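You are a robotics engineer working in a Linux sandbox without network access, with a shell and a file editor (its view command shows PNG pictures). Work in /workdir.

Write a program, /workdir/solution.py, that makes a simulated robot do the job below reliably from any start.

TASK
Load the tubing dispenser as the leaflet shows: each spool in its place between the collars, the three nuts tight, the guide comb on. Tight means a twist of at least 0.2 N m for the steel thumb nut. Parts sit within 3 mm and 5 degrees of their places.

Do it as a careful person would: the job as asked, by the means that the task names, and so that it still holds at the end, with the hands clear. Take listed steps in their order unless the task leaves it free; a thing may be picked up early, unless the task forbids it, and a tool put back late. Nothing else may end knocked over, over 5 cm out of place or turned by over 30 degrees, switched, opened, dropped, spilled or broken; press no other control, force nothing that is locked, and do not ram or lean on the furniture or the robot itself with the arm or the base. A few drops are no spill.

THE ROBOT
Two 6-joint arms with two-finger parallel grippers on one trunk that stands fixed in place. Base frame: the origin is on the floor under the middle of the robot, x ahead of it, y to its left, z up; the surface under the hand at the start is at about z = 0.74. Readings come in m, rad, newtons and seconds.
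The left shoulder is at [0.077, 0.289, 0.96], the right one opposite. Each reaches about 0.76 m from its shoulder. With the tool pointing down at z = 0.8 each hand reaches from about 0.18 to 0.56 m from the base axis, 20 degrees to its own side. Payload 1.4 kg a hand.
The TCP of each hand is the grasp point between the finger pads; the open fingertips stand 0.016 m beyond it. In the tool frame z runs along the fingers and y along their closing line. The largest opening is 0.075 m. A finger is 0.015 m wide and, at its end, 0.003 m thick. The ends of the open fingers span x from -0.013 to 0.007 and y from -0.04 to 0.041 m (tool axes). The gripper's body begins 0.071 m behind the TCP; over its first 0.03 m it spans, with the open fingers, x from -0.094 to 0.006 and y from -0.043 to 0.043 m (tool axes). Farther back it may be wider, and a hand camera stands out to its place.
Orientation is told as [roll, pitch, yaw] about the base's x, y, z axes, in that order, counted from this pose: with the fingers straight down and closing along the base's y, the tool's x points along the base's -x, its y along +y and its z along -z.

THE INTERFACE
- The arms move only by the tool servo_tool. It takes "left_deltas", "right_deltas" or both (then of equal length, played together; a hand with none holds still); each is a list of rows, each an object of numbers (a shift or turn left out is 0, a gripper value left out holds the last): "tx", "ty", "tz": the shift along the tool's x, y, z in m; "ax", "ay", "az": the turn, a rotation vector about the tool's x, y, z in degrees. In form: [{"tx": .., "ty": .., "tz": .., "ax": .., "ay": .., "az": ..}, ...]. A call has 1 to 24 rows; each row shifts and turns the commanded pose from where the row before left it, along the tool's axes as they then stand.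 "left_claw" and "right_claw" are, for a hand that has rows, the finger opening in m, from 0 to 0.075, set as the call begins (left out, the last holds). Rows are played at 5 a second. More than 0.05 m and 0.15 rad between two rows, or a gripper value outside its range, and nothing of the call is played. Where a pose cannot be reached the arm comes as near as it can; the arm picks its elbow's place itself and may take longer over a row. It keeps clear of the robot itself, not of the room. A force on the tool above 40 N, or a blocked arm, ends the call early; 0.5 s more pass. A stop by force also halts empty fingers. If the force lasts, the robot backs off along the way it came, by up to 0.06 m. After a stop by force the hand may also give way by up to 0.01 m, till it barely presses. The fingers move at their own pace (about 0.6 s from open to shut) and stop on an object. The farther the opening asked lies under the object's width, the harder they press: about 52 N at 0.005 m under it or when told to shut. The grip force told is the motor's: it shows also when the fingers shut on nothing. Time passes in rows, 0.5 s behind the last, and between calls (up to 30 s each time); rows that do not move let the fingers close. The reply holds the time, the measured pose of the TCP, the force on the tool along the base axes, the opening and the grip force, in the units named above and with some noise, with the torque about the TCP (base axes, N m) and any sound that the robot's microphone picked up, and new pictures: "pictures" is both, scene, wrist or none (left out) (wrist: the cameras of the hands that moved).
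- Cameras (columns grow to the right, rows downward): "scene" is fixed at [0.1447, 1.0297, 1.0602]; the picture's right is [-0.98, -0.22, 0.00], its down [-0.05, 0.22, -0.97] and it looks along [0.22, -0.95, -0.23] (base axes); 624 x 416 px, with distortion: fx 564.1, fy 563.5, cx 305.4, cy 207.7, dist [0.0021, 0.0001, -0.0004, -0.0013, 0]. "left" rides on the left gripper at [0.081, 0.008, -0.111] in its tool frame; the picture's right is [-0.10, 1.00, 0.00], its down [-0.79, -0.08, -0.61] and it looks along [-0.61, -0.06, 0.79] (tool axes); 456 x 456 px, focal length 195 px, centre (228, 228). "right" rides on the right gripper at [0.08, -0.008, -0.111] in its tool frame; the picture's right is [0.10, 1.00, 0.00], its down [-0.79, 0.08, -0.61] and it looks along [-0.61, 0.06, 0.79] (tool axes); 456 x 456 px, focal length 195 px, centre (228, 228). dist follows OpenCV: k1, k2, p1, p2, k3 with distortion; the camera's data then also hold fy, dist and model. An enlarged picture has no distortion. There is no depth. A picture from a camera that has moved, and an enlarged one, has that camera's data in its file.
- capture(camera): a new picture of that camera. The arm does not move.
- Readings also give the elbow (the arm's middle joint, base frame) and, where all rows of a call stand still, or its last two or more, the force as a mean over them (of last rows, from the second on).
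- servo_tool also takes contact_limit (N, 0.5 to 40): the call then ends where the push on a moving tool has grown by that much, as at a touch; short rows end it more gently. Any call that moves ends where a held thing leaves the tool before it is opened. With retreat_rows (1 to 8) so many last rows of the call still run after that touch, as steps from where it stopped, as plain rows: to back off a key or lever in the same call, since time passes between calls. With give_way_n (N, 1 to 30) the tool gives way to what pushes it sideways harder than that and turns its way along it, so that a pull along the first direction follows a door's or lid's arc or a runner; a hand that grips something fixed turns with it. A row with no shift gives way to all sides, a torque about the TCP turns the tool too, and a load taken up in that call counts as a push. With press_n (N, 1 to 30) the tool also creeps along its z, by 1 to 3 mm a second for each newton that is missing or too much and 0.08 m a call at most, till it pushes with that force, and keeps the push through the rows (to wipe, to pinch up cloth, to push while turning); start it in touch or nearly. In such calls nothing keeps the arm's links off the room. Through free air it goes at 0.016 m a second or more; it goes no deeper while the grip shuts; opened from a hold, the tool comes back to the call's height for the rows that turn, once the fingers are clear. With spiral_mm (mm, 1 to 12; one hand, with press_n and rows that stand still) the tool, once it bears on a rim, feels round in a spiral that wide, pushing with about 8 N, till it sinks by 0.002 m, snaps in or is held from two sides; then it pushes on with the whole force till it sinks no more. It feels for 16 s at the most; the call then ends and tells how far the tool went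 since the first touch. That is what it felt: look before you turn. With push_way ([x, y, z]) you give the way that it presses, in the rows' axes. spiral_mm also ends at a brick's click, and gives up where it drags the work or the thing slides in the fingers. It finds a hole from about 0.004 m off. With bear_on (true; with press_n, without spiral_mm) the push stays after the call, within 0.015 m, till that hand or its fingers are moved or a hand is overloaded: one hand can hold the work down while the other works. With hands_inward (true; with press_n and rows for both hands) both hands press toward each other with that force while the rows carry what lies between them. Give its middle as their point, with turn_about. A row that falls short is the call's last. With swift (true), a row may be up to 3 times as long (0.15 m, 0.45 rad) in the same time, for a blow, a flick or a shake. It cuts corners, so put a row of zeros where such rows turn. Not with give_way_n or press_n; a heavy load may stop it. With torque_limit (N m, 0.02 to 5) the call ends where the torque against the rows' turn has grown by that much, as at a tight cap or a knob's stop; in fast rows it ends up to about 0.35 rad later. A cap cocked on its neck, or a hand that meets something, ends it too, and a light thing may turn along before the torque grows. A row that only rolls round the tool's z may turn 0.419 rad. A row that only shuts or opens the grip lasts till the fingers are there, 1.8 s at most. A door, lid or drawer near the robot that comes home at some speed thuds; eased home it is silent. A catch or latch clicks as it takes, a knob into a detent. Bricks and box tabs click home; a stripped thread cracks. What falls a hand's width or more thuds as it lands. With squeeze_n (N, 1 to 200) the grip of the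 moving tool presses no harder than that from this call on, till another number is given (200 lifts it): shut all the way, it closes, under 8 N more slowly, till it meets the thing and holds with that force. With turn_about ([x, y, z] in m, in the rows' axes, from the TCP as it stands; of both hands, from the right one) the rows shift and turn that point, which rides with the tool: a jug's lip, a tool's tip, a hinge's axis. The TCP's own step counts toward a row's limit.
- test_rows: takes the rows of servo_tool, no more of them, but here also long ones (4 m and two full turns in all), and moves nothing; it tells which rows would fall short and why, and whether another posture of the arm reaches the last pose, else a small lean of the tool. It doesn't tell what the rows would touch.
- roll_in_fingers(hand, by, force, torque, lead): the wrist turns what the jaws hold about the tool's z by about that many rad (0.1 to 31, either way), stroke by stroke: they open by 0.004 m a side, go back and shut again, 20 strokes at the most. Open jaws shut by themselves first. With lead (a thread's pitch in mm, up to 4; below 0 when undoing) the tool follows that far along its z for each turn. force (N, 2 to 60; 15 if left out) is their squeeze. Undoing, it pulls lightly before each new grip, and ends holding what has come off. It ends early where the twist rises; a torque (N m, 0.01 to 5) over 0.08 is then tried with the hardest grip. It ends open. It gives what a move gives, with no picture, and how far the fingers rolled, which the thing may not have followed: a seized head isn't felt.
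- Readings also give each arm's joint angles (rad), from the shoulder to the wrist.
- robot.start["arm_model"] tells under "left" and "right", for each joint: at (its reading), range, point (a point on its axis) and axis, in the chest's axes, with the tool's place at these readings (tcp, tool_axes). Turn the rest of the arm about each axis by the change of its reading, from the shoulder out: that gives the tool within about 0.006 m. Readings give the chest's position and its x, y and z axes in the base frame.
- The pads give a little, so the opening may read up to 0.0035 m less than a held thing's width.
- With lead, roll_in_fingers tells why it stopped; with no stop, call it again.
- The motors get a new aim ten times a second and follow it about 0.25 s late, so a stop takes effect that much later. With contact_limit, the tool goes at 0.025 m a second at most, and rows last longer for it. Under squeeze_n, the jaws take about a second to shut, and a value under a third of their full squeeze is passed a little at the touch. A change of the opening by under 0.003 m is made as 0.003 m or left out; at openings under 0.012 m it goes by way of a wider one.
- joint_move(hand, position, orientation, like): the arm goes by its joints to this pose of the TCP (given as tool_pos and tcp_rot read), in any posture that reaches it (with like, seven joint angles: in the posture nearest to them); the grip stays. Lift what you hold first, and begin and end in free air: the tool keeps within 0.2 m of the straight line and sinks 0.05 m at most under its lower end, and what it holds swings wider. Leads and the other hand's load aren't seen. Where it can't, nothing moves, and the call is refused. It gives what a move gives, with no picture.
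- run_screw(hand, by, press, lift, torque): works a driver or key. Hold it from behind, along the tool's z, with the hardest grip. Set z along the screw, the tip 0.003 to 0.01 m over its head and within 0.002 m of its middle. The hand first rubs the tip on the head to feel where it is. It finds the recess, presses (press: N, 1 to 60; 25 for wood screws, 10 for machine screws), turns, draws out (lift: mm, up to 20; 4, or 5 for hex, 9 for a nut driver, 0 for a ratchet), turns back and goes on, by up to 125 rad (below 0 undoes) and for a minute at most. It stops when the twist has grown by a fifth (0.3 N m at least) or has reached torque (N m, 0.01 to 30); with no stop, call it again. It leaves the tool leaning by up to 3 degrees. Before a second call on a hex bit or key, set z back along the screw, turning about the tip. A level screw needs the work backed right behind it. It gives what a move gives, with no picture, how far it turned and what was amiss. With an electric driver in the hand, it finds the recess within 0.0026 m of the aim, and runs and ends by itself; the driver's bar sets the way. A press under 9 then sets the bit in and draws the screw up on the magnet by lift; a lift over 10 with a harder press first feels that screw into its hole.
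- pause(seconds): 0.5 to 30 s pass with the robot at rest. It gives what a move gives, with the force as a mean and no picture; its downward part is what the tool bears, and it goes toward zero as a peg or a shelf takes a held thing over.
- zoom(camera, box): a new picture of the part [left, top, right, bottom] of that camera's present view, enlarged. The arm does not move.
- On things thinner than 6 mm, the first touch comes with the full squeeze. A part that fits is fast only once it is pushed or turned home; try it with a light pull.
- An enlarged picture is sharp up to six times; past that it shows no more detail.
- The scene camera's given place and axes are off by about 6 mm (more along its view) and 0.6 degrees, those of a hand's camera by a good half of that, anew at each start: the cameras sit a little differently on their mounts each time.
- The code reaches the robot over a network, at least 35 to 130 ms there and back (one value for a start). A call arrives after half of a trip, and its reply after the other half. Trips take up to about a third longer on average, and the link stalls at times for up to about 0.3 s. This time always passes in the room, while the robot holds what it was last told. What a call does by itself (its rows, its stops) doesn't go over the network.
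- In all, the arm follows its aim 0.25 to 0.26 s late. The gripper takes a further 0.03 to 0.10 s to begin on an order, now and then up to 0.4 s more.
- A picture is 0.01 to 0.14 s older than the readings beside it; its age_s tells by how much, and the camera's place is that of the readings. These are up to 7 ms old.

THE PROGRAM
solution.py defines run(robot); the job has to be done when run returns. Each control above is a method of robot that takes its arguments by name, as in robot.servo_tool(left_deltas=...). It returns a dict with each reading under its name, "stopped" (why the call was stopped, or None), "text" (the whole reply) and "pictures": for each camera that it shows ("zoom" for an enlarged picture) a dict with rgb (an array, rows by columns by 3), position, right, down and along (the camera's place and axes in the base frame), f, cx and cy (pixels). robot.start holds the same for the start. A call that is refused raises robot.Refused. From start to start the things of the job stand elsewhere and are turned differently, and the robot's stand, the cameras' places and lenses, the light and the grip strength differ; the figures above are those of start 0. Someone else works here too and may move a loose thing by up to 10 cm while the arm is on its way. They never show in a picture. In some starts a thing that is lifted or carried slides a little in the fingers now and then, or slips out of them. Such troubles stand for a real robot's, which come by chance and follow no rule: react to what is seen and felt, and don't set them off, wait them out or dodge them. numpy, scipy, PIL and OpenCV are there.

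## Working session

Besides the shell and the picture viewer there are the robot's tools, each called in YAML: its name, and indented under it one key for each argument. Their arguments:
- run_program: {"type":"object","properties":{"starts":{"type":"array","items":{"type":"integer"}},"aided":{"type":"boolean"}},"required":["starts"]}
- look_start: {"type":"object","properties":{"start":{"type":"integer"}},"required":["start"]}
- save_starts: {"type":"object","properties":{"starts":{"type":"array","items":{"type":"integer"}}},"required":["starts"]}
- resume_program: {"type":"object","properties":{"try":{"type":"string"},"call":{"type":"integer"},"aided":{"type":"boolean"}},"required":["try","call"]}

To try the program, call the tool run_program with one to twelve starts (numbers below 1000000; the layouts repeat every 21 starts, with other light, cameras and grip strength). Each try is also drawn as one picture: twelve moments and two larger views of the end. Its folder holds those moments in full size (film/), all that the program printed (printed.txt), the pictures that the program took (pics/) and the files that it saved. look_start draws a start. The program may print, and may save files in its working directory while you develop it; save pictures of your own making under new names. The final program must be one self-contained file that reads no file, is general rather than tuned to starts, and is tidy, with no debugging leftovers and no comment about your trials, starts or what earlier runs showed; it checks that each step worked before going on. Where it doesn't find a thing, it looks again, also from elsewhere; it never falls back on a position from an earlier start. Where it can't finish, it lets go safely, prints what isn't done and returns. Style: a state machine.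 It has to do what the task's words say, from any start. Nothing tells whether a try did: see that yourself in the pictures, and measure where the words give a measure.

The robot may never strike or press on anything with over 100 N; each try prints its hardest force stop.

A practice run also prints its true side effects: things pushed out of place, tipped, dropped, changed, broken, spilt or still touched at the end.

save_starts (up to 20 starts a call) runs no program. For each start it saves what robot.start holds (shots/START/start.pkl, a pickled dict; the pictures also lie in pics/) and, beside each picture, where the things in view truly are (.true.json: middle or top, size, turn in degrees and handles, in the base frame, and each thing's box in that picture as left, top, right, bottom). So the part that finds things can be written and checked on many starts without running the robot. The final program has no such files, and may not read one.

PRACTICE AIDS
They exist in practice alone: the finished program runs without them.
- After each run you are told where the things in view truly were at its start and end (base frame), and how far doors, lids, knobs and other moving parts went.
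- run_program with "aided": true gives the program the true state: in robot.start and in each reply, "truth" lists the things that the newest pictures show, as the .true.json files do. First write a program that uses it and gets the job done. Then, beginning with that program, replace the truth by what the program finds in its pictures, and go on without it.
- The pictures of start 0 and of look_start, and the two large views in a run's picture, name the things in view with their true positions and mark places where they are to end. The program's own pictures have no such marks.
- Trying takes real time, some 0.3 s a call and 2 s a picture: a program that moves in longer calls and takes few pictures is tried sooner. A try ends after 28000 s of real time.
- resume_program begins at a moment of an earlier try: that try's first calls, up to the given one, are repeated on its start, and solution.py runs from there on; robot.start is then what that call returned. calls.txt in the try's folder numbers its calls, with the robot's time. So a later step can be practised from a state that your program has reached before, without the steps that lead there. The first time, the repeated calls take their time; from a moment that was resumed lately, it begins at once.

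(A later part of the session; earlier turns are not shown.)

```bash
cd /workdir; sed -n 1,260p src/h_job.py
```

```text
# ---------------------------------------------------------------- the state machine

IN_HAND = np.array([0.7 * MM, 0.3 * MM, 0.7 * MM, 0.5 * DEG, 1.5 * DEG, 0.7 * DEG])
SLID = np.array([1 * MM, 0.1 * MM, 1 * MM, 0.2 * DEG, 2 * DEG, 0.2 * DEG])
SEATED = np.array([0.4 * MM, 0.4 * MM, 0.7 * MM, 0.3 * DEG, 0.3 * DEG, 0.3 * DEG])
NUDGED = np.array([1 * MM, 1 * MM, 0, 0, 0, 0.4 * DEG])
RINGS = {kind for kind, _, _ in LAYERS}
TOPPLING = RINGS | {"nut", "comb"}
HOLES = {"bar": (RODS[0], RODS[-1]), "comb": PIN_YS}
PITCH, ENOUGH_TWIST, AIMED_TWIST = 1.25 * MM, 0.32, 0.4
MOST_TROUBLES = 12


class Job:
    """Each state is a method that gives the next state."""

    def __init__(self, robot):
        self.robot, self.bench = robot, Bench(robot)
        self.planner = Planner(self.bench)
        self.placed, self.tight, self.plan = [], [], None
        self.troubles, self.tries, self.twist = 0, 0, 0.0
        self.state = self.survey

    def run(self):
        while self.state is not None:
            self.state = self.step()

    def step(self):
        try:
            return self.state()
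        except (Trouble, self.robot.Refused) as trouble:
            print(f"Step {len(self.placed) + 1}: {trouble}.")
            self.troubles += 1
            return self.recover if self.troubles <= MOST_TROUBLES else self.give_up

    def seat(self, part=None):
        """The place of a part: that of the next step, unless the part is on already."""
        return self.bench.base.world() @ frame(STEPS[self.placed.index(part) if part in self.placed else len(self.placed)][2])

    def candidates(self):
        """The parts at hand for the leaflet's next step; for want of the right spool, those of unknown colour."""
        kind, colour, _ = STEPS[len(self.placed)]
        loose = [part for part in self.bench.known() if part.kind == kind and part not in self.placed]
        return [part for part in loose if part.colour == colour] or [part for part in loose if part.colour is None]

    def names(self):
        """What the parts are called that are still to go on."""
        return [" ".join(filter(None, (colour, kind))) for kind, colour, _ in STEPS[len(self.placed):]]

    def slack_nuts(self):
        return [part for part in self.placed if part.kind == "nut" and part not in self.tight]

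    def survey(self):
        """Both arms look over the table, and learn their errors by it."""
        for arm, number in itertools.product(self.bench.arms, FIRST_ROUND):
            if self.bench.go_to(arm, self.bench.lookout(arm, number)):
                self.bench.discover(arm.look())
        return self.search

    def search(self):
        """Looks for what is missing: round the place where the last part was, then from the lookouts.
        What is not found as a standing thing is next sought as a fallen one, and the other way round."""
        bench, outlooks, guesses = self.bench, [], {part: [part.world()] for part in self.bench.missing()}
        if self.plan is not None and bench.missing():
            place = np.array([*self.plan.part.place()[:2], TABLE])
            outlooks = [(self.plan.arm, hand) for hand in bench.outlooks(self.plan.arm, place)]
        outlooks += [(arm, bench.lookout(arm, number)) for numbers in (SECOND_ROUND, FIRST_ROUND)
                     for arm in bench.arms for number in numbers]
        for arm, hand in outlooks:
            if bench.missing() and bench.go_to(arm, hand):
                view = arm.look()
                bench.discover(view)
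                for part in bench.missing():
                    if part.fallen:
                        bench.seek_fallen(view, part, guesses.setdefault(part, []))
        for part in bench.missing():
            part.fallen = part.kind in TOPPLING and not part.fallen
            bench.misleading.clear()
        if not bench.base.known:
            raise Trouble("the base is not to be found")
        return self.carry if self.plan and self.plan.arm.load() else self.choose

    def recover(self):
        """Frees the hand after a trouble, and decides how to go on."""
        if self.plan is None:
            self.forget(self.candidates())
            return self.search
        arm, part = self.plan.arm, self.plan.part
        self.planner.failed.append(self.plan)
        offset = part.place() - self.seat(part)[:3, 3]
        over_seat = arm.load() and length(offset[:2]) < 0.012
        if arm.load() and self.holds():
            clear = lifted(arm.hand(), 0.015)
            if over_seat and offset[2] < self.gate() + 0.01:
                through = offset[2] < self.gate() and part.kind != "nut" and self.bench.base.known
                if through or not self.comes_free():
                    return self.release
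            arm.move(clear)
            near_source = gap(part.world(), self.plan.source.pose)[0] < 0.07
            return self.put_back if near_source or self.troubles > 1 else self.search
        if over_seat and self.bench.base.known:
            return self.release
        if part.known and part not in self.placed:
            part.fallen = part.kind in TOPPLING and (part.fallen or part.holder is not None)
            part.settle(part.world())
            self.forget([part])
        arm.grip(self.plan.grasp.opening, squeeze_n=200)
        if self.bench.clearance(arm, arm.hand(), arm.opening) < 0.012 or arm.hand()[2, 3] < TABLE + 0.04:
            arm.move(lifted(arm.hand(), 0.03))
        return self.search

    def forget(self, parts):
        """Has these parts sought anew. After more than one trouble, other places than the first one's come first."""
        if self.troubles > 1 and parts:
            self.bench.misleading.append((parts[0].kind, parts[0].world()))
        for part in parts:
            part.known = False

    def holds(self):
        """Whether the fingers stand at the part's width."""
        return -5 * MM < self.plan.arm.opening - self.plan.grasp.width < 2 * MM

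    def choose(self):
        if len(self.placed) == len(STEPS):
            return self.finish
        if len(self.placed) == len(STEPS) - 1 and self.slack_nuts():
            return self.reach_nut
        lost = self.plan and self.plan.released and self.plan.part not in (*self.placed, *self.bench.known())
        if lost and (self.troubles < 3 or not self.candidates()):
            self.assume_seated()
            return self.check
        if not self.candidates():
            for part in self.bench.parts:
                part.colour = None
            raise Trouble(f"no {self.names()[0]} is to be found")
        if any(part.fallen for part in self.candidates()):
            return self.choose_righting
        goals = self.planner.stations(self.candidates()[0], self.seat())
        if not goals and self.planner.least_room > 0:
            self.planner.least_room -= 1.5 * MM
            return self.choose
        self.plan = self.planner.direct(self.candidates(), goals)
        if goals and (self.plan is None or self.plan.merit < FAIR_MERIT):
            part = self.plan.part if self.plan else self.candidates()[0]
            self.bench.map_table(part)
            self.plan = best([self.plan, self.planner.relay(part, goals)])
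            if self.plan is None and part.kind == "bar":
                self.plan = self.planner.tow(part)
        if self.plan is None:
            raise Trouble(f"the {self.names()[0]} or its place is out of reach")
        return self.approach

    def choose_righting(self):
        """A fallen part is first set upright, and away from a tray's rim, which the fingers would grip with it."""
        part = next(part for part in self.candidates() if part.fallen)
        upright = lean_of(part.world()) < UPRIGHT
        moved = self.plan is not None and self.plan.part is part and self.plan.aim == "right"
        self.plan = None
        if not upright or (part.shape.round and not moved):
            self.bench.map_table(part)
            if not upright or self.bench.at_rim(part.place() + circle(part.shape.reach + 0.012, 0)[:, :3]):
                self.plan = self.planner.righting(part)
        if self.plan is None and upright:
            part.fallen = False
            return self.choose
        if self.plan is None:
            raise Trouble(f"the fallen {part.kind} is out of reach")
        self.troubles += 1
        return self.approach if self.troubles <= MOST_TROUBLES else self.give_up

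    def approach(self):
        """Brings the fingers to the part, with a look from high and one from low above it.
        Where the robot's platform hides it from there, it is measured from an outlook."""
        bench, arm, part, grasp = self.bench, self.plan.arm, self.plan.part, self.plan.grasp
        part.pose = spun(part.pose, yaw_of(self.plan.source.pose) - yaw_of(part.world()))
        high, in_sight = min(part.shape.height + 0.012, 0.045), arm.sees(part.world() @ grasp.hand, part.skin())
        arm.grip(grasp.opening)
        if not any(bench.go_to(arm, hand) for hand in
                   ([lifted(part.world() @ grasp.hand, high)] if in_sight else bench.outlooks(arm, part.place()))):
            raise Trouble(f"there is no clear way to the {part.kind}")
        part.doubt(RESTING * (1, 1, 0, 0, 0, 0.5 * (not part.shape.round)))
        part.colour = None
        least = GOOD_SCORE if self.plan.aim == "right" else CLEAR_SCORE
        if not bench.confirm(arm, part, around=0.06, least=least):
            raise Trouble(f"the {part.kind} is not where it was")
        if part not in self.candidates():
            return self.choose
        if not in_sight:
            bench.travel(arm, lifted(part.world() @ grasp.hand, high))
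            bench.observe(arm.look())
        arm.move(lifted(part.world() @ grasp.hand, 0.014), shift=0.012)
        if in_sight and not bench.confirm(arm, part, around=0.015, least=least):
            raise Trouble(f"the {part.kind} is not under the fingers")
        if part.colour != STEPS[len(self.placed)][1]:
            raise Trouble("the spool's colour is not to be made out")
        arm.land(part.world() @ grasp.hand, [GRIP_POINT], 2.2 * MM if grasp.width else 1.2 * MM)
        return self.tow if self.plan.aim == "tow" else self.pick

    def tow(self):
        """Draws the bar nearer by the corner of the shut fingers, which sits in a hole of it."""
        arm, bar, plan = self.plan.arm, self.plan.part, self.plan
        corner = transform(plan.grasp.hand, FINGER_CORNER)
        shift = transform(plan.goal.pose, corner) - transform(bar.world(), corner)
        pressed = lifted(arm.hand(), -0.014)
        arm.sink(0.014)
        REC.note("   hooked", (transform(inverse(bar.world()) @ arm.hand(), FINGER_CORNER) - corner) / MM)
        arm.follow([shifted(pressed, part * shift) for part in paces(pressed, shifted(pressed, shift), 0.005)])
        REC.note("   towed", (transform(inverse(plan.goal.pose) @ arm.hand(), FINGER_CORNER) - corner) / MM)
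        bar.settle(plan.goal.pose, RESTING * (2, 2, 1, 1, 1, 3))
        arm.move(lifted(arm.hand(), HOVER), shift=0.012)
        if not self.bench.confirm(arm, bar, around=0.04):
            raise Trouble("the bar is not where it was drawn to")
        self.troubles += 1
        return self.choose if self.troubles <= MOST_TROUBLES else self.give_up

    def pick(self):
        arm, part, grasp = self.plan.arm, self.plan.part, self.plan.grasp
        arm.grip(0)
        if not self.holds():
            raise Trouble(f"the fingers did not get the {part.kind}")
        hand = arm.hand()
        aside = (hand[:3, 3] - transform(part.world(), grasp.hand[:3, 3])) @ hand[:3, 1]
        off_platform = np.array([1.5 * max(PLATFORM_FRONT * MM + 0.01 - part.skin()[:, 0].min(), 0), 0, 0])
        self.plan.source.pose = shifted(part.world(), off_platform)
        part.settle(shifted(part.world(), aside * hand[:3, 1]), IN_HAND, arm)
        arm.move(shifted(hand, HOVER * UP + off_platform), shift=0.012)
        if self.plan.aim != "right" and arm.sees(arm.hand(), part.skin()):
            self.find_in_hand()
        if gap(self.held().hand, grasp.hand)[0] > 0.012:
            raise Trouble(f"the {part.kind} has slid too far in the fingers")
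        return self.carry

    def find_in_hand(self, also=()):
        """Measures how the part sits in the fingers, in which it may have slid."""
        arm, part = self.plan.arm, self.plan.part
        before = part.pose
        part.doubt(SLID)
        if self.holds() and self.bench.confirm(arm, part, 0.014, also, SURE_SCORE):
            REC.note("   slid", 1, np.array(gap(before, part.pose)) / (MM, DEG))
            return
        part.doubt(3 * SLID)
        pads, closing = transform(arm.hand(), GRIP_POINT), arm.hand()[:3, 1]
        guesses = ([lifted(part.world(), -slide * MM) for slide in range(5, 30, 5)]
                   + [shifted(part.world(), slide * MM * np.cross(closing, UP)) for slide in (-5, 5)]
                   + [turned(part.world(), closing * angle * DEG, pads) for angle in (-36, -24, -12, 12, 24, 36)])
        if not (self.holds() and self.bench.confirm(arm, part, 0.035, also, guesses=guesses)):
            raise Trouble(f"the {part.kind} is not in the hand as it was")
        REC.note("   slid", 5, np.array(gap(before, part.pose)) / (MM, DEG))

    def hand_for(self, pose):
        """The hand's pose that gives the part in it this pose."""
        return pose @ inverse(self.plan.part.world()) @ self.plan.arm.hand()

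    def goal(self, height=0.0):
        """The pose that the part is to have at this height over its seat."""
        return lifted(self.seat(self.plan.part) @ self.plan.goal.turn, height)

    def holes(self, pose):
        return transform(pose, [(0, y * MM, 0) for y in HOLES.get(self.plan.part.kind, [0])])
```

```bash
cd /workdir; sed -n 261,507p src/h_job.py
```

```text
    def height(self):
        """How far the highest hole of the part is over its seat."""
        return self.holes(self.plan.part.world())[:, 2].max() - self.goal()[2, 3]

    def set_aside(self):
        arm, spot = self.plan.arm, self.plan.goal.pose
        self.bench.travel(arm, self.hand_for(lifted(spot, HOVER)))
        self.bench.observe(arm.look())
        if self.plan.aim != "right":
            self.find_in_hand()
        return self.set_down(self.hand_for(spot), self.plan.goal.place)

    def put_back(self):
        """Takes the part back to where it came from, for a new grasp."""
        source, arm = self.plan.source, self.plan.arm
        hand = source.pose @ source.grasp.hand
        hand = lifted(hand, max(source.pose[2, 3] - transform(hand @ inverse(arm.hand()), self.plan.part.skin())[:, 2].min(), 0))
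        self.bench.park(self.bench.other(arm))
        self.bench.travel(arm, lifted(hand, HOVER))
        return self.set_down(hand, source.pose)

    def set_down(self, hand, spot):
        arm, part = self.plan.arm, self.plan.part
        arm.move(lifted(hand, -2 * MM), shift=0.008)
        if self.plan.aim == "right" and arm.hand()[2, 3] > hand[2, 3] + 0.008:
            raise Trouble(f"the {part.kind} does not come down to the table")
        arm.grip(self.plan.grasp.opening)
        part.settle(standing(*part.place()[:2], spot[2, 3], yaw_of(part.world())))
        arm.move(lifted(arm.hand(), part.shape.height + 0.015), shift=0.015)
        if self.plan.aim == "right":
            part.settle(spot)
            part.known, part.fallen = False, True
            return self.search
        if not self.bench.confirm(arm, part, around=0.03):
            raise Trouble(f"the {part.kind} does not stand where it was set down")
        return self.choose

    def held(self):
        """The grasp as it has turned out."""
        return Grasp(inverse(self.plan.part.world()) @ self.plan.arm.hand(), self.plan.grasp.width)

    def off_plan(self):
        """Whether the part has slid, or the base has moved, too far for the plan to hold."""
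        return any(distance > 7 * MM or angle > 7 * DEG for distance, angle
                   in (gap(self.held().hand, self.plan.grasp.hand), gap(self.seat(), self.plan.goal.place)))

    def carry(self):
        plan = self.plan
        if plan.aim != "seat":
            return self.set_aside
        if self.off_plan():
            goal = self.planner.station(plan.arm, plan.part, self.seat(), self.held())
            REC.note("   replanned", goal and goal.merit)
            if goal is None:
                raise Trouble(f"the {plan.part.kind} can't be seated as it is held")
            plan.goal, plan.grasp = goal, goal.grasp
        self.bench.park(self.bench.other(plan.arm))
        self.bench.travel(plan.arm, self.hand_for(self.goal(self.planner.rise(self.seat()))))
        self.find_base()
        self.tries = 0
        return self.insert

    def find_base(self):
        """Measures where the base stands, which any touch may have shifted."""
        base = self.bench.base
        base.doubt(NUDGED)
        base.known = self.bench.confirm(self.plan.arm, base, least=GOOD_SCORE)
        if not base.known:
            raise Trouble("the base is not where it was")
        return True

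    def again(self, state, most, complaint):
        """Gives this state for one more try, unless there have been too many."""
        self.tries += 1
        if self.tries > most:
            raise Trouble(complaint)
        return state

    def gate(self):
        """How far over its seat the part begins to be a close fit on the rods or pins."""
        return self.planner.entry(self.seat()) - (ROD_TOP - ROD_SHOULDER) * MM * (self.plan.part.kind in RINGS)

    def insert(self):
        """Lines the part's holes up just over the gate, and lowers it through.
        After a try in vain, it is measured and lined up once more from right over the gate."""
        arm, part, gate = self.plan.arm, self.plan.part, self.gate()
        behind = -0.4 * MM * arm_plane(arm.bearing(part.place()))[0]
        if self.tries:
            arm.doubt()
        for _ in range(2 if self.tries else 1):
            self.find_in_hand(self.holes(self.goal(gate - 0.02)))
            if self.off_plan():
                return self.carry
            arm.land(self.hand_for(shifted(self.goal(gate + 4 * MM), behind)),
                     transform(inverse(arm.hand()), self.holes(part.world())), 1.3 * MM if part.kind in RINGS else 0.8 * MM)
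        if part.kind == "nut":
            return self.start_nut
        arm.sink(self.height() - gate + 0.011)
        REC.note("   sunk", (self.height() - gate) / MM, (self.holes(self.goal()) - self.holes(part.world()))[:, :2].ravel() / MM, arm.reply[arm.name + "_force"])
        if self.height() > gate - 5 * MM:
            arm.move(self.hand_for(self.goal(gate + 0.016)), shift=0.01)
            return self.again(self.insert, 5, f"the {part.kind} does not go on")
        arm.move(self.hand_for(self.goal(self.plan.goal.short)), shift=0.012)
        REC.note("   low", self.plan.goal.short / MM, self.height() / MM, arm.reply[arm.name + "_force"])
        return self.release

    def swing(self, first, last, height, hold, **options):
        """Takes the hand round the rod from one clockwise angle to another; hold is its pose in the nut's frame."""
        angles = np.linspace(first, last, int(abs(last - first) / 0.13) + 2)[1:]
        self.plan.arm.follow([spun(self.goal(height), -angle) @ hold for angle in angles], **options)

    def comes_free(self):
        """Whether the part follows two light pulls, as a nut that has taken the thread does not."""
        arm, before = self.plan.arm, self.height()
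        for _ in range(2):
            arm.move(lifted(arm.hand(), 9 * MM), shift=0.005)
            REC.note("   pulled", (before - self.gate()) / MM, (self.height() - before) / MM, arm.reply[arm.name + "_force"])
            if self.height() - before > 6 * MM:
                return True
        arm.move(lifted(arm.hand(), before - self.height()))
        return False

    def start_nut(self):
        """Gives the nut its first turn on the thread."""
        arm, part, gate = self.plan.arm, self.plan.part, self.gate()
        hold, sweep = inverse(part.world()) @ arm.hand(), self.plan.goal.sweep
        arm.sink(self.height() - gate + 5 * MM)
        REC.note("   sunk", (self.height() - gate) / MM, (self.holes(self.goal()) - self.holes(part.world()))[:, :2].ravel() / MM, arm.reply[arm.name + "_force"])
        self.swing(0, sweep, gate - 3 * MM, hold)
        height = self.height()
        if self.comes_free():
            self.swing(sweep, 0, gate + 0.016, hold)
            return self.again(self.insert, 7, "the nut does not take the thread")
        self.swing(sweep, sweep / 2, height, hold, wait=3, opening=self.plan.grasp.opening)
        return self.release

    def release(self):
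        arm, part = self.plan.arm, self.plan.part
        rise = self.planner.rise(self.seat()) - self.height()
        arm.grip(self.plan.grasp.opening)
        self.plan.released = True
        self.assume_seated()
        arm.move(lifted(arm.hand(), max(rise, 0)), shift=0.02)
        return self.check

    def assume_seated(self):
        part, seat = self.plan.part, self.seat()
        part.settle(lifted(seat, self.planner.entry(seat) * (part.kind == "nut")), SEATED, self.bench.base)

    def check(self):
        """Looks whether the part is in its place; if it doesn't seem so, also from elsewhere."""
        bench, arm, part = self.bench, self.plan.arm, self.plan.part
        if not (bench.confirm(arm, part, around=0.03)
                or any(bench.go_to(arm, hand) and self.find_base() and bench.confirm(arm, part, around=0.03)
                       for hand in bench.outlooks(arm, part.place()))):
            raise Trouble(f"the {part.kind} is not in its place")
        self.placed.append(part)
        return self.next_step

    def next_step(self):
        self.troubles, self.planner = 0, Planner(self.bench)
        return self.choose

    def reach_nut(self):
        """Brings the hand that can turn it best over the next slack nut."""
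        nut = self.slack_nuts()[0]
        station = best(self.planner.stations(nut, self.seat(nut)))
        if station is None:
            raise Trouble("no hand can turn the nut")
        self.plan, self.tries, self.twist = Plan(nut, station, station), 0, 0.0
        self.bench.park(self.bench.other(station.arm))
        station.arm.grip(station.grasp.opening)
        self.bench.travel(station.arm, spun(self.goal(HOVER), -station.sweep / 2) @ station.grasp.hand)
        return self.gauge_nut

    def gauge_nut(self):
        """Measures how high the nut stands. It is tight if it is down and has borne enough twist."""
        arm, nut = self.plan.arm, self.plan.part
        self.find_base()
        nut.doubt(np.array([0, 0, 1.5 * MM, 0, 0, 0]))
        if not self.bench.confirm(arm, nut, around=0.03):
            raise Trouble("the nut is not on its rod")
        REC.note("   gauge", self.height() / MM)
        if self.twist > ENOUGH_TWIST and self.height() < 2 * MM:
            self.tight.append(nut)
            return self.next_step
        return self.again(self.run_down, 8, "the nut does not get tight")

    def run_down(self):
        """Spins the nut toward the bar with a grip so light that it slips when the nut gets there."""
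        arm, nut, grasp, sweep = self.plan.arm, self.plan.part, self.plan.grasp, self.plan.goal.sweep
        left = max(self.height() + 1.2 * MM, 0.5 * MM)
        strokes = int(np.ceil(min(left / PITCH, 3.6) * 2 * np.pi / sweep))
        self.swing(sweep / 2, 0, HOVER, grasp.hand)
        arm.land(self.goal(self.height()) @ grasp.hand, [GRIP_POINT], 2.2 * MM)
        for stroke in range(strokes):
            if stroke:
                self.swing(sweep, 0, self.height(), grasp.hand, wait=3, opening=grasp.width + 0.012)
            self.swing(0, sweep, self.height(), grasp.hand, wait=6, opening=0, squeeze_n=20)
            REC.note("   stroke", arm.twist(), transform(inverse(self.goal(self.height())), (arm.hand() @ inverse(grasp.hand))[:3, 3]) / MM)
            if not self.holds():
                raise Trouble("the fingers did not get the nut")
            nut.pose = lifted(nut.pose, -np.clip(self.height(), 0, PITCH * sweep / (2 * np.pi)))
            left -= PITCH * sweep / (2 * np.pi)
        self.swing(sweep, sweep / 2 - 20 * DEG, self.height(), grasp.hand, wait=3, opening=grasp.opening, squeeze_n=200)
        return self.tighten if left <= 0 else self.leave_nut

    def tighten(self):
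        """Turns the nut on in small steps with the full grip, till the wrist feels the twist."""
        arm, nut, grasp = self.plan.arm, self.plan.part, self.plan.grasp
        angles = self.plan.goal.sweep / 2 + np.arange(-12, 13, 3) * DEG
        self.swing(angles[0] - 8 * DEG, angles[0], 0, grasp.hand)
        REC.note("   at", transform(inverse(self.goal()), (arm.hand() @ inverse(grasp.hand))[:3, 3]) / MM)
        twists, self.twist = [0.0], 0.0
        arm.grip(0)
        for first, last in zip(angles, angles[1:]):
            if self.twist < AIMED_TWIST and self.holds():
                self.swing(first, last, 0, grasp.hand)
                twists.append(arm.twist())
                self.twist = np.mean(sorted(twists)[-2:])
        REC.note("   twists", twists[1:])
        arm.grip(grasp.opening)
        return self.leave_nut

    def leave_nut(self):
        self.plan.arm.move(spun(self.goal(HOVER), -self.plan.goal.sweep / 2) @ self.plan.grasp.hand, shift=0.012)
        return self.gauge_nut

    def finish(self):
        for arm in self.bench.arms:
            self.bench.park(arm)
        print("The dispenser is loaded.")

    def give_up(self):
        """Sets down what is held, takes the hands away and tells what is not done."""
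        with contextlib.suppress(Trouble, self.robot.Refused):
            if self.plan and self.plan.arm.load() and self.holds():
                self.put_back()
        for arm in self.bench.arms:
            with contextlib.suppress(Trouble, self.robot.Refused):
                arm.grip(min(arm.opening + 0.02, 0.075))
                self.bench.park(arm)
        print(f"Not done. Not in place: {', '.join(self.names()) or 'nothing'}. Nuts not tight: {len(RODS) - len(self.tight)}.")


def run(robot):
    Job(robot).run()
```

```bash
cd /workdir; cat src/g_plan.py
```

```text
# ---------------------------------------------------------------- choosing arm and grasp

HOVER, LEAST_SPARE, LEAST_ROOM = 0.03, 4 * MM, 1.8 * MM
FAIR_MERIT, RELAY_COST = 0.35, 0.5
SWEEP_STEP, WIDEST_SWEEP = 10 * DEG, 120 * DEG
RIGHTING_TILTS, NEAREST_RIGHTING, EASY_REACH = np.arange(-30, 51, 10) * DEG, 0.27, 0.42
FINGER_CORNER = np.array([5.9, 0, 15.9]) * MM


class Grasp:
    """A hand's pose in the frame of a part, the part's width between the pads, and a rating."""

    def __init__(self, hand, width, merit=0.0):
        self.hand, self.width, self.merit = hand, width, merit
        self.opening = min(width + 0.02, 0.075) if width else 0.0


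def pinch(width, floor, tilt, yaw=0.0, along=0.0):
    """The grasp whose lowest corner is floor mm over the part's underside; the angles are in degrees."""
    axes, sin = hand_axes(yaw * DEG, tilt * DEG), np.sin(tilt * DEG)
    point = np.array([0, along, floor + 4 * np.cos(tilt * DEG) + max(5 * sin, -9 * sin)]) * MM
    return Grasp(frame(point - axes @ GRIP_POINT, axes), width * MM, -0.006 * abs(tilt - 25) - 0.004 * abs(along))


GRASPS = {"bar": [pinch(26, 3.5, tilt, 90, along) for tilt in range(0, 60, 8) for along in (0, -30, 30, -58, -85)],
          "comb": [pinch(32, 16, tilt) for tilt in range(-30, 60, 5)] + [pinch(16, 3.5, tilt, 90) for tilt in range(0, 40, 8)],
          "nut": [pinch(25, 5, tilt) for tilt in range(0, 62, 5)]}
GRASPS |= {kind: [pinch(SHAPES[kind].width / MM, floor, tilt) for tilt in range(-15, 62, 5)]
           for kind, floor in (("brass collar", 4), ("spacer", 6), ("white collar", 4), ("spool", 8))}


def spun(pose, angle):
    return pose @ standing(0, 0, 0, angle)


def towed(pose, hole, shift):
    """The pose of the bar after the hole at this distance from its middle has been drawn by a small shift."""
    front, back = transform(pose, [(0, hole, 0), (0, -0.8 * hole, 0)])
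    return shifted(turned(pose, UP * np.cross(front - back, shift)[2] / (1.8 * hole) ** 2, front), shift)


class Station:
    """A way for an arm to hold a part at a place: how the part is turned there, how far short of the place
    the hand must stop, and how far it can turn a nut in one stroke."""

    def __init__(self, merit, arm, grasp, place, pose, short=0.0, sweep=0.0):
        self.merit, self.arm, self.grasp, self.short, self.sweep = merit, arm, grasp, short, sweep
        self.place, self.pose, self.turn = place, pose, inverse(place) @ pose


class Plan:
    """An arm takes a part from one station to another. Its aim is to seat the part, to set it aside or to tow it."""

    def __init__(self, part, source, goal, aim="seat"):
        self.part, self.source, self.goal, self.aim = part, source, goal, aim
        self.arm, self.grasp, self.released = source.arm, source.grasp, False
        self.merit = min(source.merit, goal.merit) + 0.2 * max(source.merit, goal.merit)


def best(options):
    return max(filter(None, options), key=lambda option: option.merit, default=None)


def ranked(options):
    return sorted(options, key=lambda option: -option.merit)


class Planner:
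    def __init__(self, bench):
        self.bench, self.failed, self.least_room = bench, [], LEAST_ROOM

    def entry(self, pose):
        """How far above this pose a part meets the tips of the rods or pins; 0 away from them."""
        x, y, z = transform(inverse(self.bench.base.world()), pose[:3, 3]) / MM
        if abs(x) < 10 and min(abs(y - rod) for rod in RODS) < 10:
            return (ROD_TOP - z) * MM
        return (PIN_TOP - z) * MM if abs(x - PIN_X) < 5 and abs(y) < 5 else 0.0

    def rise(self, pose):
        """How far a part must be lifted from this pose to be free."""
        return max(self.entry(pose) + 0.014, 0.02) if self.entry(pose) else HOVER

    def shortfall(self, arm, part, pose, grasp):
        """How far above this pose the hand must stop to stay clear; None if the part can't be let go there."""
        hand, lowest = pose @ grasp.hand, None
        for height in np.linspace(self.rise(pose), 0, int(self.rise(pose) / 0.01) + 2):
            if self.bench.clearance(arm, lifted(hand, height), grasp.opening, ignored=[part]) < self.least_room:
                break
            lowest = height
        return lowest if lowest is not None and lowest <= max(self.entry(pose) - 0.04, 0) else None

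    def ease(self, arm, pose, grasp, spare=LEAST_SPARE):
        """A rating of the arm's posture over and at this pose of a part, or None if that is out of reach."""
        hands = pose @ grasp.hand, lifted(pose @ grasp.hand, self.rise(pose))
        (q, low), (_, high) = map(arm.solve, hands)
        if min(low, high) < spare or (arm.side * pose[1, 3] < -0.1 and self.bench.elbow_room(arm, hands[1]) < 0.025):
            return None
        failures = sum(plan.arm is arm and gap(plan.grasp.hand, grasp.hand)[1] < 12 * DEG for plan in self.failed)
        return (min(low, high, 0.03) / 0.03 - 0.2 * abs(q[5]) - 0.2 * abs(q[4] - np.pi / 2)
                + grasp.merit - 0.25 * failures - 0.15 * (not arm.sees(hands[0], pose[None, :3, 3])))

    def station(self, arm, part, pose, grasp):
        """The best way to hold a part that stands like this with this grasp, or None."""
        if part.kind == "nut" and self.entry(pose):
            return self.sweep(arm, part, pose, grasp)
        facing = arm.bearing(pose[:3, 3]) - yaw_of(pose)
        alike = [spun(pose, turn) for turn in (facing + np.arange(-50, 51, 10) * DEG if part.shape.round else (0, np.pi))]
        if part.kind == "bar" and self.entry(pose):
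            alike = [each @ frame(axes=rot((0, roll * DEG, 0))) for each in alike for roll in range(-12, 13, 3)]
        rated = [(merit - 8 * lean_of(each), each) for each in alike
                 for merit in [self.ease(arm, each, grasp)] if merit is not None]
        for merit, each in sorted(rated, key=lambda pair: -pair[0]):
            short = self.shortfall(arm, part, each, grasp)
            if short is not None:
                short = self.entry(pose) - 0.01 if lean_of(each) > 7 * DEG else short
                squeeze = max(0.012 - self.bench.platform.distance(transform(each @ grasp.hand, BODY_SKIN)), 0)
                return Station(merit - 4 * short - 30 * squeeze, arm, grasp, pose, each, short)
        return None

    def sweep(self, arm, part, place, grasp):
        """The station from which the hand can turn a nut farthest clockwise in one stroke, or None.
        The wider the stroke, the more reach it must leave to spare."""
        pose = spun(place, arm.bearing(place[:3, 3]) - yaw_of(place))

        def works(angle):
            return (self.ease(arm, spun(pose, angle), grasp, max(abs(angle) / SWEEP_STEP * 3 * MM, LEAST_SPARE)) is not None
                    and self.bench.clearance(arm, spun(pose, angle) @ grasp.hand, grasp.opening, ignored=[part]) > self.least_room)

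        ends = [0.0, 0.0]
        for end, step in enumerate((SWEEP_STEP, -SWEEP_STEP)):
            while abs(ends[end]) < WIDEST_SWEEP / 2 - DEG and works(ends[end] + step):
                ends[end] += step
        sweep = ends[0] - ends[1]
        if sweep < 25 * DEG or not works(0):
            return None
        merit = sweep / WIDEST_SWEEP + 0.3 * min(self.ease(arm, spun(pose, angle), grasp) for angle in (0, *ends))
        return Station(merit, arm, grasp, place, spun(pose, ends[0]), sweep=sweep)

    def stations(self, part, pose, like=None):
        """All ways to hold a part at this pose, or those with the arm and grasp of one of the stations like."""
        holds = ([(arm, grasp) for arm in self.bench.arms for grasp in GRASPS[part.kind]] if like is None
                 else [(station.arm, station.grasp) for station in like])
        return [station for arm, grasp in holds for station in [self.station(arm, part, pose, grasp)] if station]

    def has_way(self, plan):
        """Whether the part can be carried from the one station to the other."""
        start, goal = (lifted(station.pose @ plan.grasp.hand, self.rise(station.pose)) for station in (plan.source, plan.goal))
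        return self.bench.way(plan.arm, start, goal, plan.grasp.width, plan.part, plan.grasp.hand) is not None

    def direct(self, parts, goals):
        """The best plan that takes one of the parts to one of the stations goals in one grasp, or None."""
        plans = [Plan(part, source, goal) for part in parts for goal in goals
                 for source in self.stations(part, part.world(), [goal])]
        return next(filter(self.has_way, ranked(plans)[:12]), None)

    def spots(self, part):
        """Poses on the bare table at which a part can be set down, those near the robot's middle first."""
        outline = np.vstack([part.shape.skin, circle(part.shape.width / 2 + 0.016, 0)[:, :3]])
        places = [(x, y) for x in np.arange(0.24, 0.6, 0.02) for y in np.arange(-0.3, 0.41, 0.02)]
        poses = [standing(x, y, TABLE, yaw) for x, y in sorted(places, key=lambda at: np.hypot(at[0] - 0.34, at[1] / 2))
                 for yaw in ([0] if part.shape.round else np.arange(-90, 90, 10) * DEG)]
        return [pose for pose in poses for points in [transform(pose, outline)] if self.bench.is_bare(points)
                and points[:, 0].min() > PLATFORM_FRONT * MM + 0.012 and self.bench.room(points, [part]) > 0.008]

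    def relay(self, part, goals):
        """A plan that sets a part down where another grasp can take it on to one of the stations goals, or None."""
        sources = self.stations(part, part.world())
        onwards, spots = {}, self.spots(part) if sources else []
        for spot in spots[::len(spots) // 150 + 1]:
            onward = best(Plan(part, source, goal) for goal in goals for source in self.stations(part, spot, [goal]))
            plan = onward and best(Plan(part, source, goal, "aside")
                                   for source in sources for goal in self.stations(part, spot, [source]))
            if plan:
                plan.merit = min(plan.merit, onward.merit) + 0.2 * max(plan.merit, onward.merit) - RELAY_COST
                onwards[plan] = onward
            if len(onwards) > 16:
                break
        return next((plan for plan in ranked(onwards) if self.has_way(plan) and self.has_way(onwards[plan])), None)

    def as_it_lies(self, arm, part, pose, grasp):
        """The station that holds a part at just this pose with this grasp, or None."""
        merit = self.ease(arm, pose, grasp)
        if merit is None or self.shortfall(arm, part, pose, grasp) != 0:
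            return None
        link_room = self.bench.room(skeleton(pose @ grasp.hand, arm.side), [part, self.bench.platform], 0.1) - LINK_RADIUS
        return Station(merit, arm, grasp, pose, pose) if link_room > 0.018 else None

    def holds_on_fallen(self, part):
        """The stations that take a round part by its body, with the pads about along its axis, or the comb by its
        teeth, however they lie. Where a tray's rim may run between the fingers, they stay over it if they can."""
        pose, body, width = part.world(), part.shape.solids[0], GRASPS[part.kind][0].width
        axis = pose[:3, 2]
        if part.shape.round:
            middle, depth = transform(pose, UP * (body.low + body.high) / 2), (2 + 4 * length(axis[:2])) * MM
            yaws = np.arctan2(axis[1], axis[0]) + np.arange(0, 360, 15) * DEG
        else:
            middle, depth, yaws = transform(pose, UP * 24 * MM), 5 * MM, yaw_of(pose) + np.array([0, np.pi])
        for arm, yaw, tilt in itertools.product(self.bench.arms, yaws, RIGHTING_TILTS):
            axes, lowest = hand_axes(yaw, tilt), middle[2] - depth
            hand, askew = frame(middle - axes @ GRIP_POINT, axes), abs(axes[:, 1] @ axis)
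            astride = part.shape.round and lowest < TRAY_RIM and self.bench.at_rim(middle + np.outer((-1, 1), axes[:, 1]) * (width / 2 + 0.012))
            if astride and middle[2] > TRAY_RIM + 2 * MM:
                lowest, astride = TRAY_RIM + MM, False
            hand = lifted(hand, max(lowest - transform(hand, finger_skin(width))[:, 2].min(), 0))
            if askew < 0.3:
                yield self.as_it_lies(arm, part, pose, Grasp(inverse(pose) @ hand, width, -4 * askew - 4 * astride))

    def righting(self, part):
        """A plan that sets a fallen part down so that it comes to stand or, where one grasp can't turn it that far,
        so that it lies still on its rim or its top within easy reach. None if there is none."""
        turns, spots = [], [spot for spot in self.spots(part) if spot[0, 3] > NEAREST_RIGHTING]
        for source, tilt in itertools.product(filter(None, self.holds_on_fallen(part)), RIGHTING_TILTS):
            axes = hand_axes(0, tilt) @ source.grasp.hand[:3, :3].T
            lean = np.arccos(min(abs(axes[2, 2]), 1)) if part.shape.reversible else lean_of(axes)
            for lie, most in ((0, 36 * DEG if part.shape.reversible else 23 * DEG), (np.pi / 2, 12 * DEG), (np.pi, 23 * DEG)):
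                if abs(lean - lie) < most and (lie < np.pi or part.shape.round):
                    turns.append((source.merit - 2 * lie - 3 * abs(lean - lie) - 0.3 * abs(tilt - 15 * DEG), source, axes, lie))
        for _, source, axes, lie in sorted(turns, key=lambda turn: -turn[0])[:80]:
            arm, grasp = source.arm, source.grasp
            places = [spot[:3, 3] for spot in spots if (not lie or arm.reach(spot[:3, 3]) < EASY_REACH)
                      and (part.shape.round or abs(wrap(yaw_of(spot) - arm.bearing(spot[:3, 3]), np.pi)) < 5 * DEG)]
            for place in sorted(places, key=lambda place: length(place[:2] - (0.38, 0.15 * arm.side)))[:75:3]:
                pose = part.shape.resting(place, rot(UP * arm.bearing(place)) @ axes)
                pose = lifted(pose, max(TABLE + 3 * MM - transform(pose @ grasp.hand, finger_skin(grasp.width))[:, 2].min(), 0))
                goal = self.as_it_lies(arm, part, pose, grasp)
                if goal and self.has_way(plan := Plan(part, source, goal, "right")):
                    goal.place = part.shape.resting(place, rot(UP * np.arctan2(pose[1, 2], pose[0, 2])) @ rot((0, lie, 0)))
                    return plan
        return None

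    def hook(self, bar, hole, shift):
        """The best station for a shut hand to set its corner in this hole of the bar and draw it by shift, or None."""
        pose, hooks = bar.world(), []
        for arm, turn, tilt in itertools.product(self.bench.arms, range(-45, 46, 15), range(25, 50, 6)):
            axes = hand_axes(arm.bearing(transform(pose, (0, hole, 0))) + turn * DEG - yaw_of(pose), tilt * DEG)
            grasp = Grasp(frame((0, hole, BAR.height + 2 * MM) - axes @ FINGER_CORNER, axes), 0.0)
            merit = self.ease(arm, pose, grasp)
            if merit is not None:
                hooks.append(Station(merit, arm, grasp, pose, pose))
        for hook in ranked(hooks):
            hands = [shifted(pose @ hook.grasp.hand, part * shift + height * UP)
                     for part in np.linspace(0, 1, 5) for height in (-4 * MM, HOVER)]
            if all(hook.arm.solve(hand)[1] > LEAST_SPARE
                   and self.bench.clearance(hook.arm, hand, 0.0, ignored=[bar]) > 4 * MM for hand in hands):
                return hook
        return None

    def tow(self, bar):
        """A plan that draws the bar along the table to where a hand can take it, or None."""
        tows = []
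        for hole, heading in itertools.product((RODS[0] * MM, RODS[-1] * MM), np.arange(105, 256, 15) * DEG):
            pose, step = bar.world(), 0.015 * arm_plane(heading)[0]
            for steps in range(1, 10):
                pose = towed(pose, hole, step)
                skin = transform(pose, BAR.skin)
                if not self.bench.is_bare(skin) or self.bench.room(skin, [bar]) < 8 * MM:
                    break
                onward = best(self.stations(bar, pose))
                tows.append(((onward.merit if onward else -2 - 5 * pose[0, 3]) - 0.03 * steps, hole, steps * step, pose))
        for merit, hole, shift, pose in sorted(tows, key=lambda each: -each[0]):
            hook = self.hook(bar, hole, shift) if length(shift) > 0.02 else None
            if hook:
                return Plan(bar, hook, Station(merit, hook.arm, hook.grasp, pose, pose), "tow")
        return None
```

```bash
cd /workdir; cat dev/lib.py | head -80; cat dev/rec.py; cat dev/x_drop3.py; cat dev/res.py; cat tmp/q3.py; ls runs | tail -20
```

```text
import glob, sys, pickle, time
import numpy as np, cv2
np.set_printoptions(precision=2,suppress=True,linewidth=220)
for _f in sorted(glob.glob('/workdir/src/*.py')): exec(compile(open(_f).read(),_f,'exec'),globals())
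def draw(view,k=2):
    im=cv2.resize(view.rgb,None,fx=k,fy=k,interpolation=cv2.INTER_CUBIC)
    if hasattr(view,'last'):
        e,h=view.last
        for (u,v),w in zip(e.pixels,h): cv2.circle(im,(int((u+.5)*k),int((v+.5)*k)),1,(0,255,0) if w>0.4 else (255,0,0),-1)
    return im
def save(name,ims,cols=2):
    ims=list(ims)
    while len(ims)%cols: ims.append(np.zeros_like(ims[0]))
    cv2.imwrite(name,np.vstack([np.hstack(ims[i:i+cols]) for i in range(0,len(ims),cols)])[...,::-1])
def kind_of(name):
    for k,v in (('brass','brass collar'),('spacer','spacer'),('white','white collar'),('spool','spool'),('nut','nut'),('bar','bar'),('comb','comb')):
        if k in name: return v
from PIL import Image
import os
def load_log(d):
    log,notes=pickle.load(open(d+'/log.pkl','rb'))
    fs=sorted(glob.glob(d+'/pics/*.png'),key=lambda f:int(os.path.basename(f).split('_')[0]))
    for i,(n,kw,r) in enumerate(log):
        if isinstance(r,dict):
            for k,p in r.get('pictures',{}).items():
                f=next((f for f in fs if f.endswith('_'+k+'.png')),None); p['file']=f
                if f: fs.remove(f)
    return log,notes
def with_rgb(p):
    p=dict(p); p['rgb']=np.array(Image.open(p['file']).convert('RGB')); return p
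import io, zlib
class _U(pickle.Unpickler):
    def persistent_load(s,p): return None if p=='robot' else SHAPES[p[6:]] if p.startswith('shape:') else globals()[p[6:]]
def load_chk(d,call=None):
    C=pickle.load(open(d+'/chk.pkl','rb')); k=max(C) if call is None else max(c for c in C if c<=call)
    return _U(io.BytesIO(zlib.decompress(C[k][2]))).load()
Thing.fallen=False; Shape.underside=[]

# ---- dev recorder
import pickle as _pk, traceback as _tb, time as _time, os as _os, sys as _sys, base64 as _b64, zlib as _zl, io as _io
np.set_printoptions(precision=1,suppress=True,linewidth=220)
class Rec:
    def __init__(s,robot):
        s._r=robot; s.start=robot.start; s.Refused=robot.Refused; s.log=[('start',{},s._strip(robot.start))]; s.notes=[]; s.truth=robot.start.get('truth'); s.lines=[]; s.base=0; s.fits=[]; s.chk={}; s.state=""
    def n(s): return s.base+len(s.log)-1
    def note(s,*a):
        s.lines.append('[%d] '%s.n()+' '.join(('%.2f'%x if isinstance(x,float) else str(x)) for x in a))
    def load(s,arm): p=arm.load(); return p and p.kind
    def _strip(s,r):
        r=dict(r); r.pop('arm_model',None)
        if 'pictures' in r: r['pictures']={k:{a:b for a,b in p.items() if a!='rgb'} for k,p in r['pictures'].items()}
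        return r
    def __getattr__(s,n):
        if n.startswith('__'): raise AttributeError(n)
        f=getattr(s._r,n)
        def g(**kw):
            try: r=f(**kw)
            except s.Refused as e:
                s.log.append((n,kw,str(e))); s.note('REFUSED',str(e)); raise
            s.log.append((n,kw,s._strip(r)))
            if r.get('truth'): s.truth=r['truth']
            if r.get('stopped'): s.note('STOPPED',r['stopped'])
            for l in r.get('text','').split('\n'):
                if 'sound' in l or 'heard' in l: s.note('SOUND',l)
            return r
        return g
_fit=View.fit
def _fit2(self,things,others,sought=()):
    r=_fit(self,things,others,sought)
    if hasattr(self,'last'):
        e,h=self.last; REC.fits.append((REC.n(),e.pixels.astype(np.float16),(h>0.4)))
    if sought: REC.note('   fit',' '.join('%s %.2f/%d'%(t.kind,*r[t]) for t in r if t in sought),'|',' '.join('%s %.2f/%d'%(t.kind[:5],*r[t]) for t in r if t not in sought and r[t][1] and r[t][0]<0.42))
    return r
View.fit=_fit2
class _P(_pk.Pickler):
    def persistent_id(s,o):
        if o is REC: return 'robot'
        if isinstance(o,Shape):
            for k,v in SHAPES.items(): 
                if v is o: return 'shape:'+k
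        if o is PLATFORM: return 'class:PLATFORM'
        if isinstance(o,type) and globals().get(o.__name__) is o: return 'class:'+o.__name__
class _U(_pk.Unpickler):
    def persistent_load(s,p):
        return REC if p=='robot' else SHAPES[p[6:]] if p.startswith('shape:') else globals()[p[6:]]
def _dump(job):
    st=job.state; job.state=st.__name__; keep=[a.reply for a in job.bench.arms]
    for a in job.bench.arms: a.reply=REC._strip(a.reply)
    f=_io.BytesIO(); _P(f).dump(job); job.state=st
    for a,k in zip(job.bench.arms,keep): a.reply=k
    return _zl.compress(f.getvalue())
def print(*a):
    REC.note('PRINT',*a); __builtins__['print'](*a) if isinstance(__builtins__,dict) else __builtins__.print(*a)
RESUME=None; STOP=lambda job: False; HOOK=None
def run(robot):
    global REC
    REC=Rec(robot); t0=_time.time(); job=None
    try:
        if RESUME:
            REC.base=RESUME[0]; job=_U(_io.BytesIO(_zl.decompress(_b64.b64decode(RESUME[1])))).load(); job.state=getattr(job,job.state)
        else: job=Job(REC)
        REC.job=job
        if HOOK: HOOK(job)
        while job.state is not None and not STOP(job):
            nm=REC.state=job.state.__name__; p=job.plan
            REC.note('==',nm,len(job.placed),*((p.part.kind,p.arm.name,'tilt %.0f'%(180-lean_of(p.grasp.hand)/DEG),'merit %.2f'%p.merit,p.aim,(p.goal.pose[:2,3]*100) if p.aim!='seat' else '','lean %.0f'%(lean_of(p.goal.pose)/DEG),p.grasp.hand[1,3]*1000) if nm=='approach' else ()))
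            if nm in ('choose','tighten','carry','start_nut','recover','gauge_nut','approach'): REC.chk[REC.n()]=(nm,len(job.placed),_dump(job))
            job.state=job.step() if hasattr(job,'step') else job.state()
        if job.state is not None: REC.chk[REC.n()]=(job.state.__name__,len(job.placed),_dump(job))
    except Exception: print(_tb.format_exc()[-700:])
    _pk.dump((REC.log,REC.notes),open('log.pkl','wb')); _pk.dump((REC.base,REC.fits),open('fits.pkl','wb')); _pk.dump(REC.chk,open('chk.pkl','wb')); open('notes.txt','w').write('\n'.join(REC.lines)+'\n')
    print('placed',len(job.placed) if job else 0,'tight',len(job.tight),'calls',REC.n(),'real %.0f s'%(_time.time()-t0))

def HOOK(job):
    B=job.bench; P=job.planner; rng=np.random.default_rng(int(abs(REC.start['left_tool_pos'][0])*1e5))
    def step():
        nm=REC.state=job.state.__name__; p=job.plan
        REC.note('==',nm,*((p.part.kind,p.arm.name,'tilt %.0f'%(180-lean_of(p.source.pose@p.grasp.hand)/DEG),'->%.0f'%(180-lean_of(p.goal.pose@p.grasp.hand)/DEG),'merit %.2f'%p.merit,p.aim,p.source.pose[:3,3]*100,p.goal.pose[:2,3]*100,'lean %.0f -> %.0f'%(lean_of(p.source.pose)/DEG,lean_of(p.goal.pose)/DEG)) if nm=='approach' else ()))
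        if nm in ('choose','approach','search'): REC.chk[REC.n()]=(nm,len(job.placed),_dump(job))
        job.state=job.step()
    while job.state.__name__!='choose': step()
    done=set()
    for i in [19]*12:
        if REC.n()>DROP_CALLS: break
        kind=STEPS[i][0]; parts=[p for p in B.known() if p.kind==kind and id(p) not in done and lean_of(p.world())<UPRIGHT]
        opts=[(s,p) for p in parts for s in [best(P.stations(p,p.world()))] if s]
        if not opts: continue
        src,part=opts[rng.integers(len(opts))]
        job.placed=[B.platform]*i; job.candidates=lambda:[part] if part.known else []; job.plan=Plan(part,src,src,'aside'); arm=src.arm
        old=STEPS[i]; STEPS[i]=(old[0],part.colour,old[2]); n0=REC.n(); job.troubles=0; P.failed=[]
        try:
            job.approach(); job.pick()
            p=np.array([max(B.base.place()[0]-0.12,0.28),rng.uniform(-0.05,0.12),0.86])
            goal=frame(p,hand_axes(0,30*DEG)) if src.grasp.width>0.03 else frame(p,hand_axes(arm.side*-80*DEG,10*DEG))
            B.park(B.other(arm))
            stops=B.way(arm,arm.hand(),goal,arm.opening,part,inverse(part.world())@arm.hand())
            if stops is None: stops=[arm.hand(),lifted(arm.hand(),0.1)]
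            r=arm.route(*stops); k=max(2,int(len(r)*rng.uniform(0.3,0.8)))
            arm.follow(r[:k]); at=part.place(); part.settle(part.world())
            try: arm.follow(r[k:k+4],opening=min(arm.opening+0.02,0.075))
            except Trouble: pass
            part.settle(part.world(),holder=arm)
            arm.grip(0); arm.opening=0.0
            REC.note('PRINT DROPPED',kind,at*1000); job.state=job.recover; job.troubles=1; n0=REC.n(); stages=[]
            while job.state.__name__!='give_up' and not (job.state.__name__=='choose' and part.known and not part.fallen):
                if job.state.__name__=='approach': stages.append(round(lean_of(part.world())/DEG))
                step()
            ok=job.state.__name__!='give_up'
            print('DROP',kind,'at',n0,'ok' if ok else 'FAILED',stages,REC.n()-n0,(part.place()*1000).round())
            if not ok:
                done.add(id(part)); part.fallen=False
                if not part.known: B.parts.remove(part)
                for a in B.arms: a.grip(0.06)
                part.holder=None
        except Trouble as t:
            print(kind,t); part.settle(part.world()); arm.grip(0.06); arm.move(lifted(arm.hand(),0.05)); pass
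        STEPS[i]=old; del job.candidates; job.placed=[]; job.plan=None
    job.state=None
_dump0=_dump
def _dump(job):
    c=job.__dict__.pop('candidates',None); r=_dump0(job)
    if c: job.candidates=c
    return r
DROP_CALLS=260
# res.py RUN [call] : writes dev/r.py with the checkpoint at or before call
import sys,pickle,base64
C=pickle.load(open('/workdir/runs/'+sys.argv[1]+'/chk.pkl','rb'))
if len(sys.argv)<3: print({k:v[:2] for k,v in C.items()}); sys.exit()
k=max(c for c in C if c<=int(sys.argv[2])); print(k,C[k][:2])
open('/workdir/dev/r.py','w').write('RESUME=(%d,%r)\n'%(k,base64.b64encode(C[k][2]).decode()))
import sys; sys.path.insert(0,'/workdir/dev')
from lib import *
class R:
    def note(s,*a): pass
REC=R()
job=load_chk('runs/'+sys.argv[1],int(sys.argv[2]))
P,B=job.planner,job.bench
comb=[p for p in B.parts if p.kind=='comb'][0]
seat=job.seat(); print(seat[:3,3],yaw_of(seat)/DEG,comb.place(),yaw_of(comb.world())/DEG)
for arm in B.arms:
  for g in GRASPS['comb']:
    for turn in (0,np.pi):
        pose=spun(seat,turn); hand=pose@g.hand
        sp=[arm.solve(h)[1] for h in (hand,lifted(hand,P.rise(pose)))]
        if min(sp)<-0.02: continue
        cl=[B.clearance(arm,lifted(hand,h),g.opening,ignored=[comb]) for h in np.linspace(0,P.rise(pose),4)]
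        body=B.room(transform(hand,BODY_SKIN),[comb]); fing=B.room(transform(hand,finger_skin(g.opening)),[comb]); link=B.room(skeleton(hand,arm.side),[comb,B.platform],0.1)-LINK_RADIUS
        if min(cl)>-0.006: print(arm.name,'w',g.width,'tilt %.0f'%(180-lean_of(g.hand)/DEG),turn>0,'spare',np.array(sp)*1000,'clear',np.array(cl)*1000,'body %.1f fing %.1f link %.1f'%(body*1000,fing*1000,link*1000),P.ease(arm,pose,g))
043_start109
043_start110
043_start111
043_start112
043_start113
044_start102
045_start1
045_start11
045_start2
045_start3
045_start4
045_start6
045_start8
045_start9
046_start1
046_start11
046_start2
046_start3
046_start8
046_start9
```

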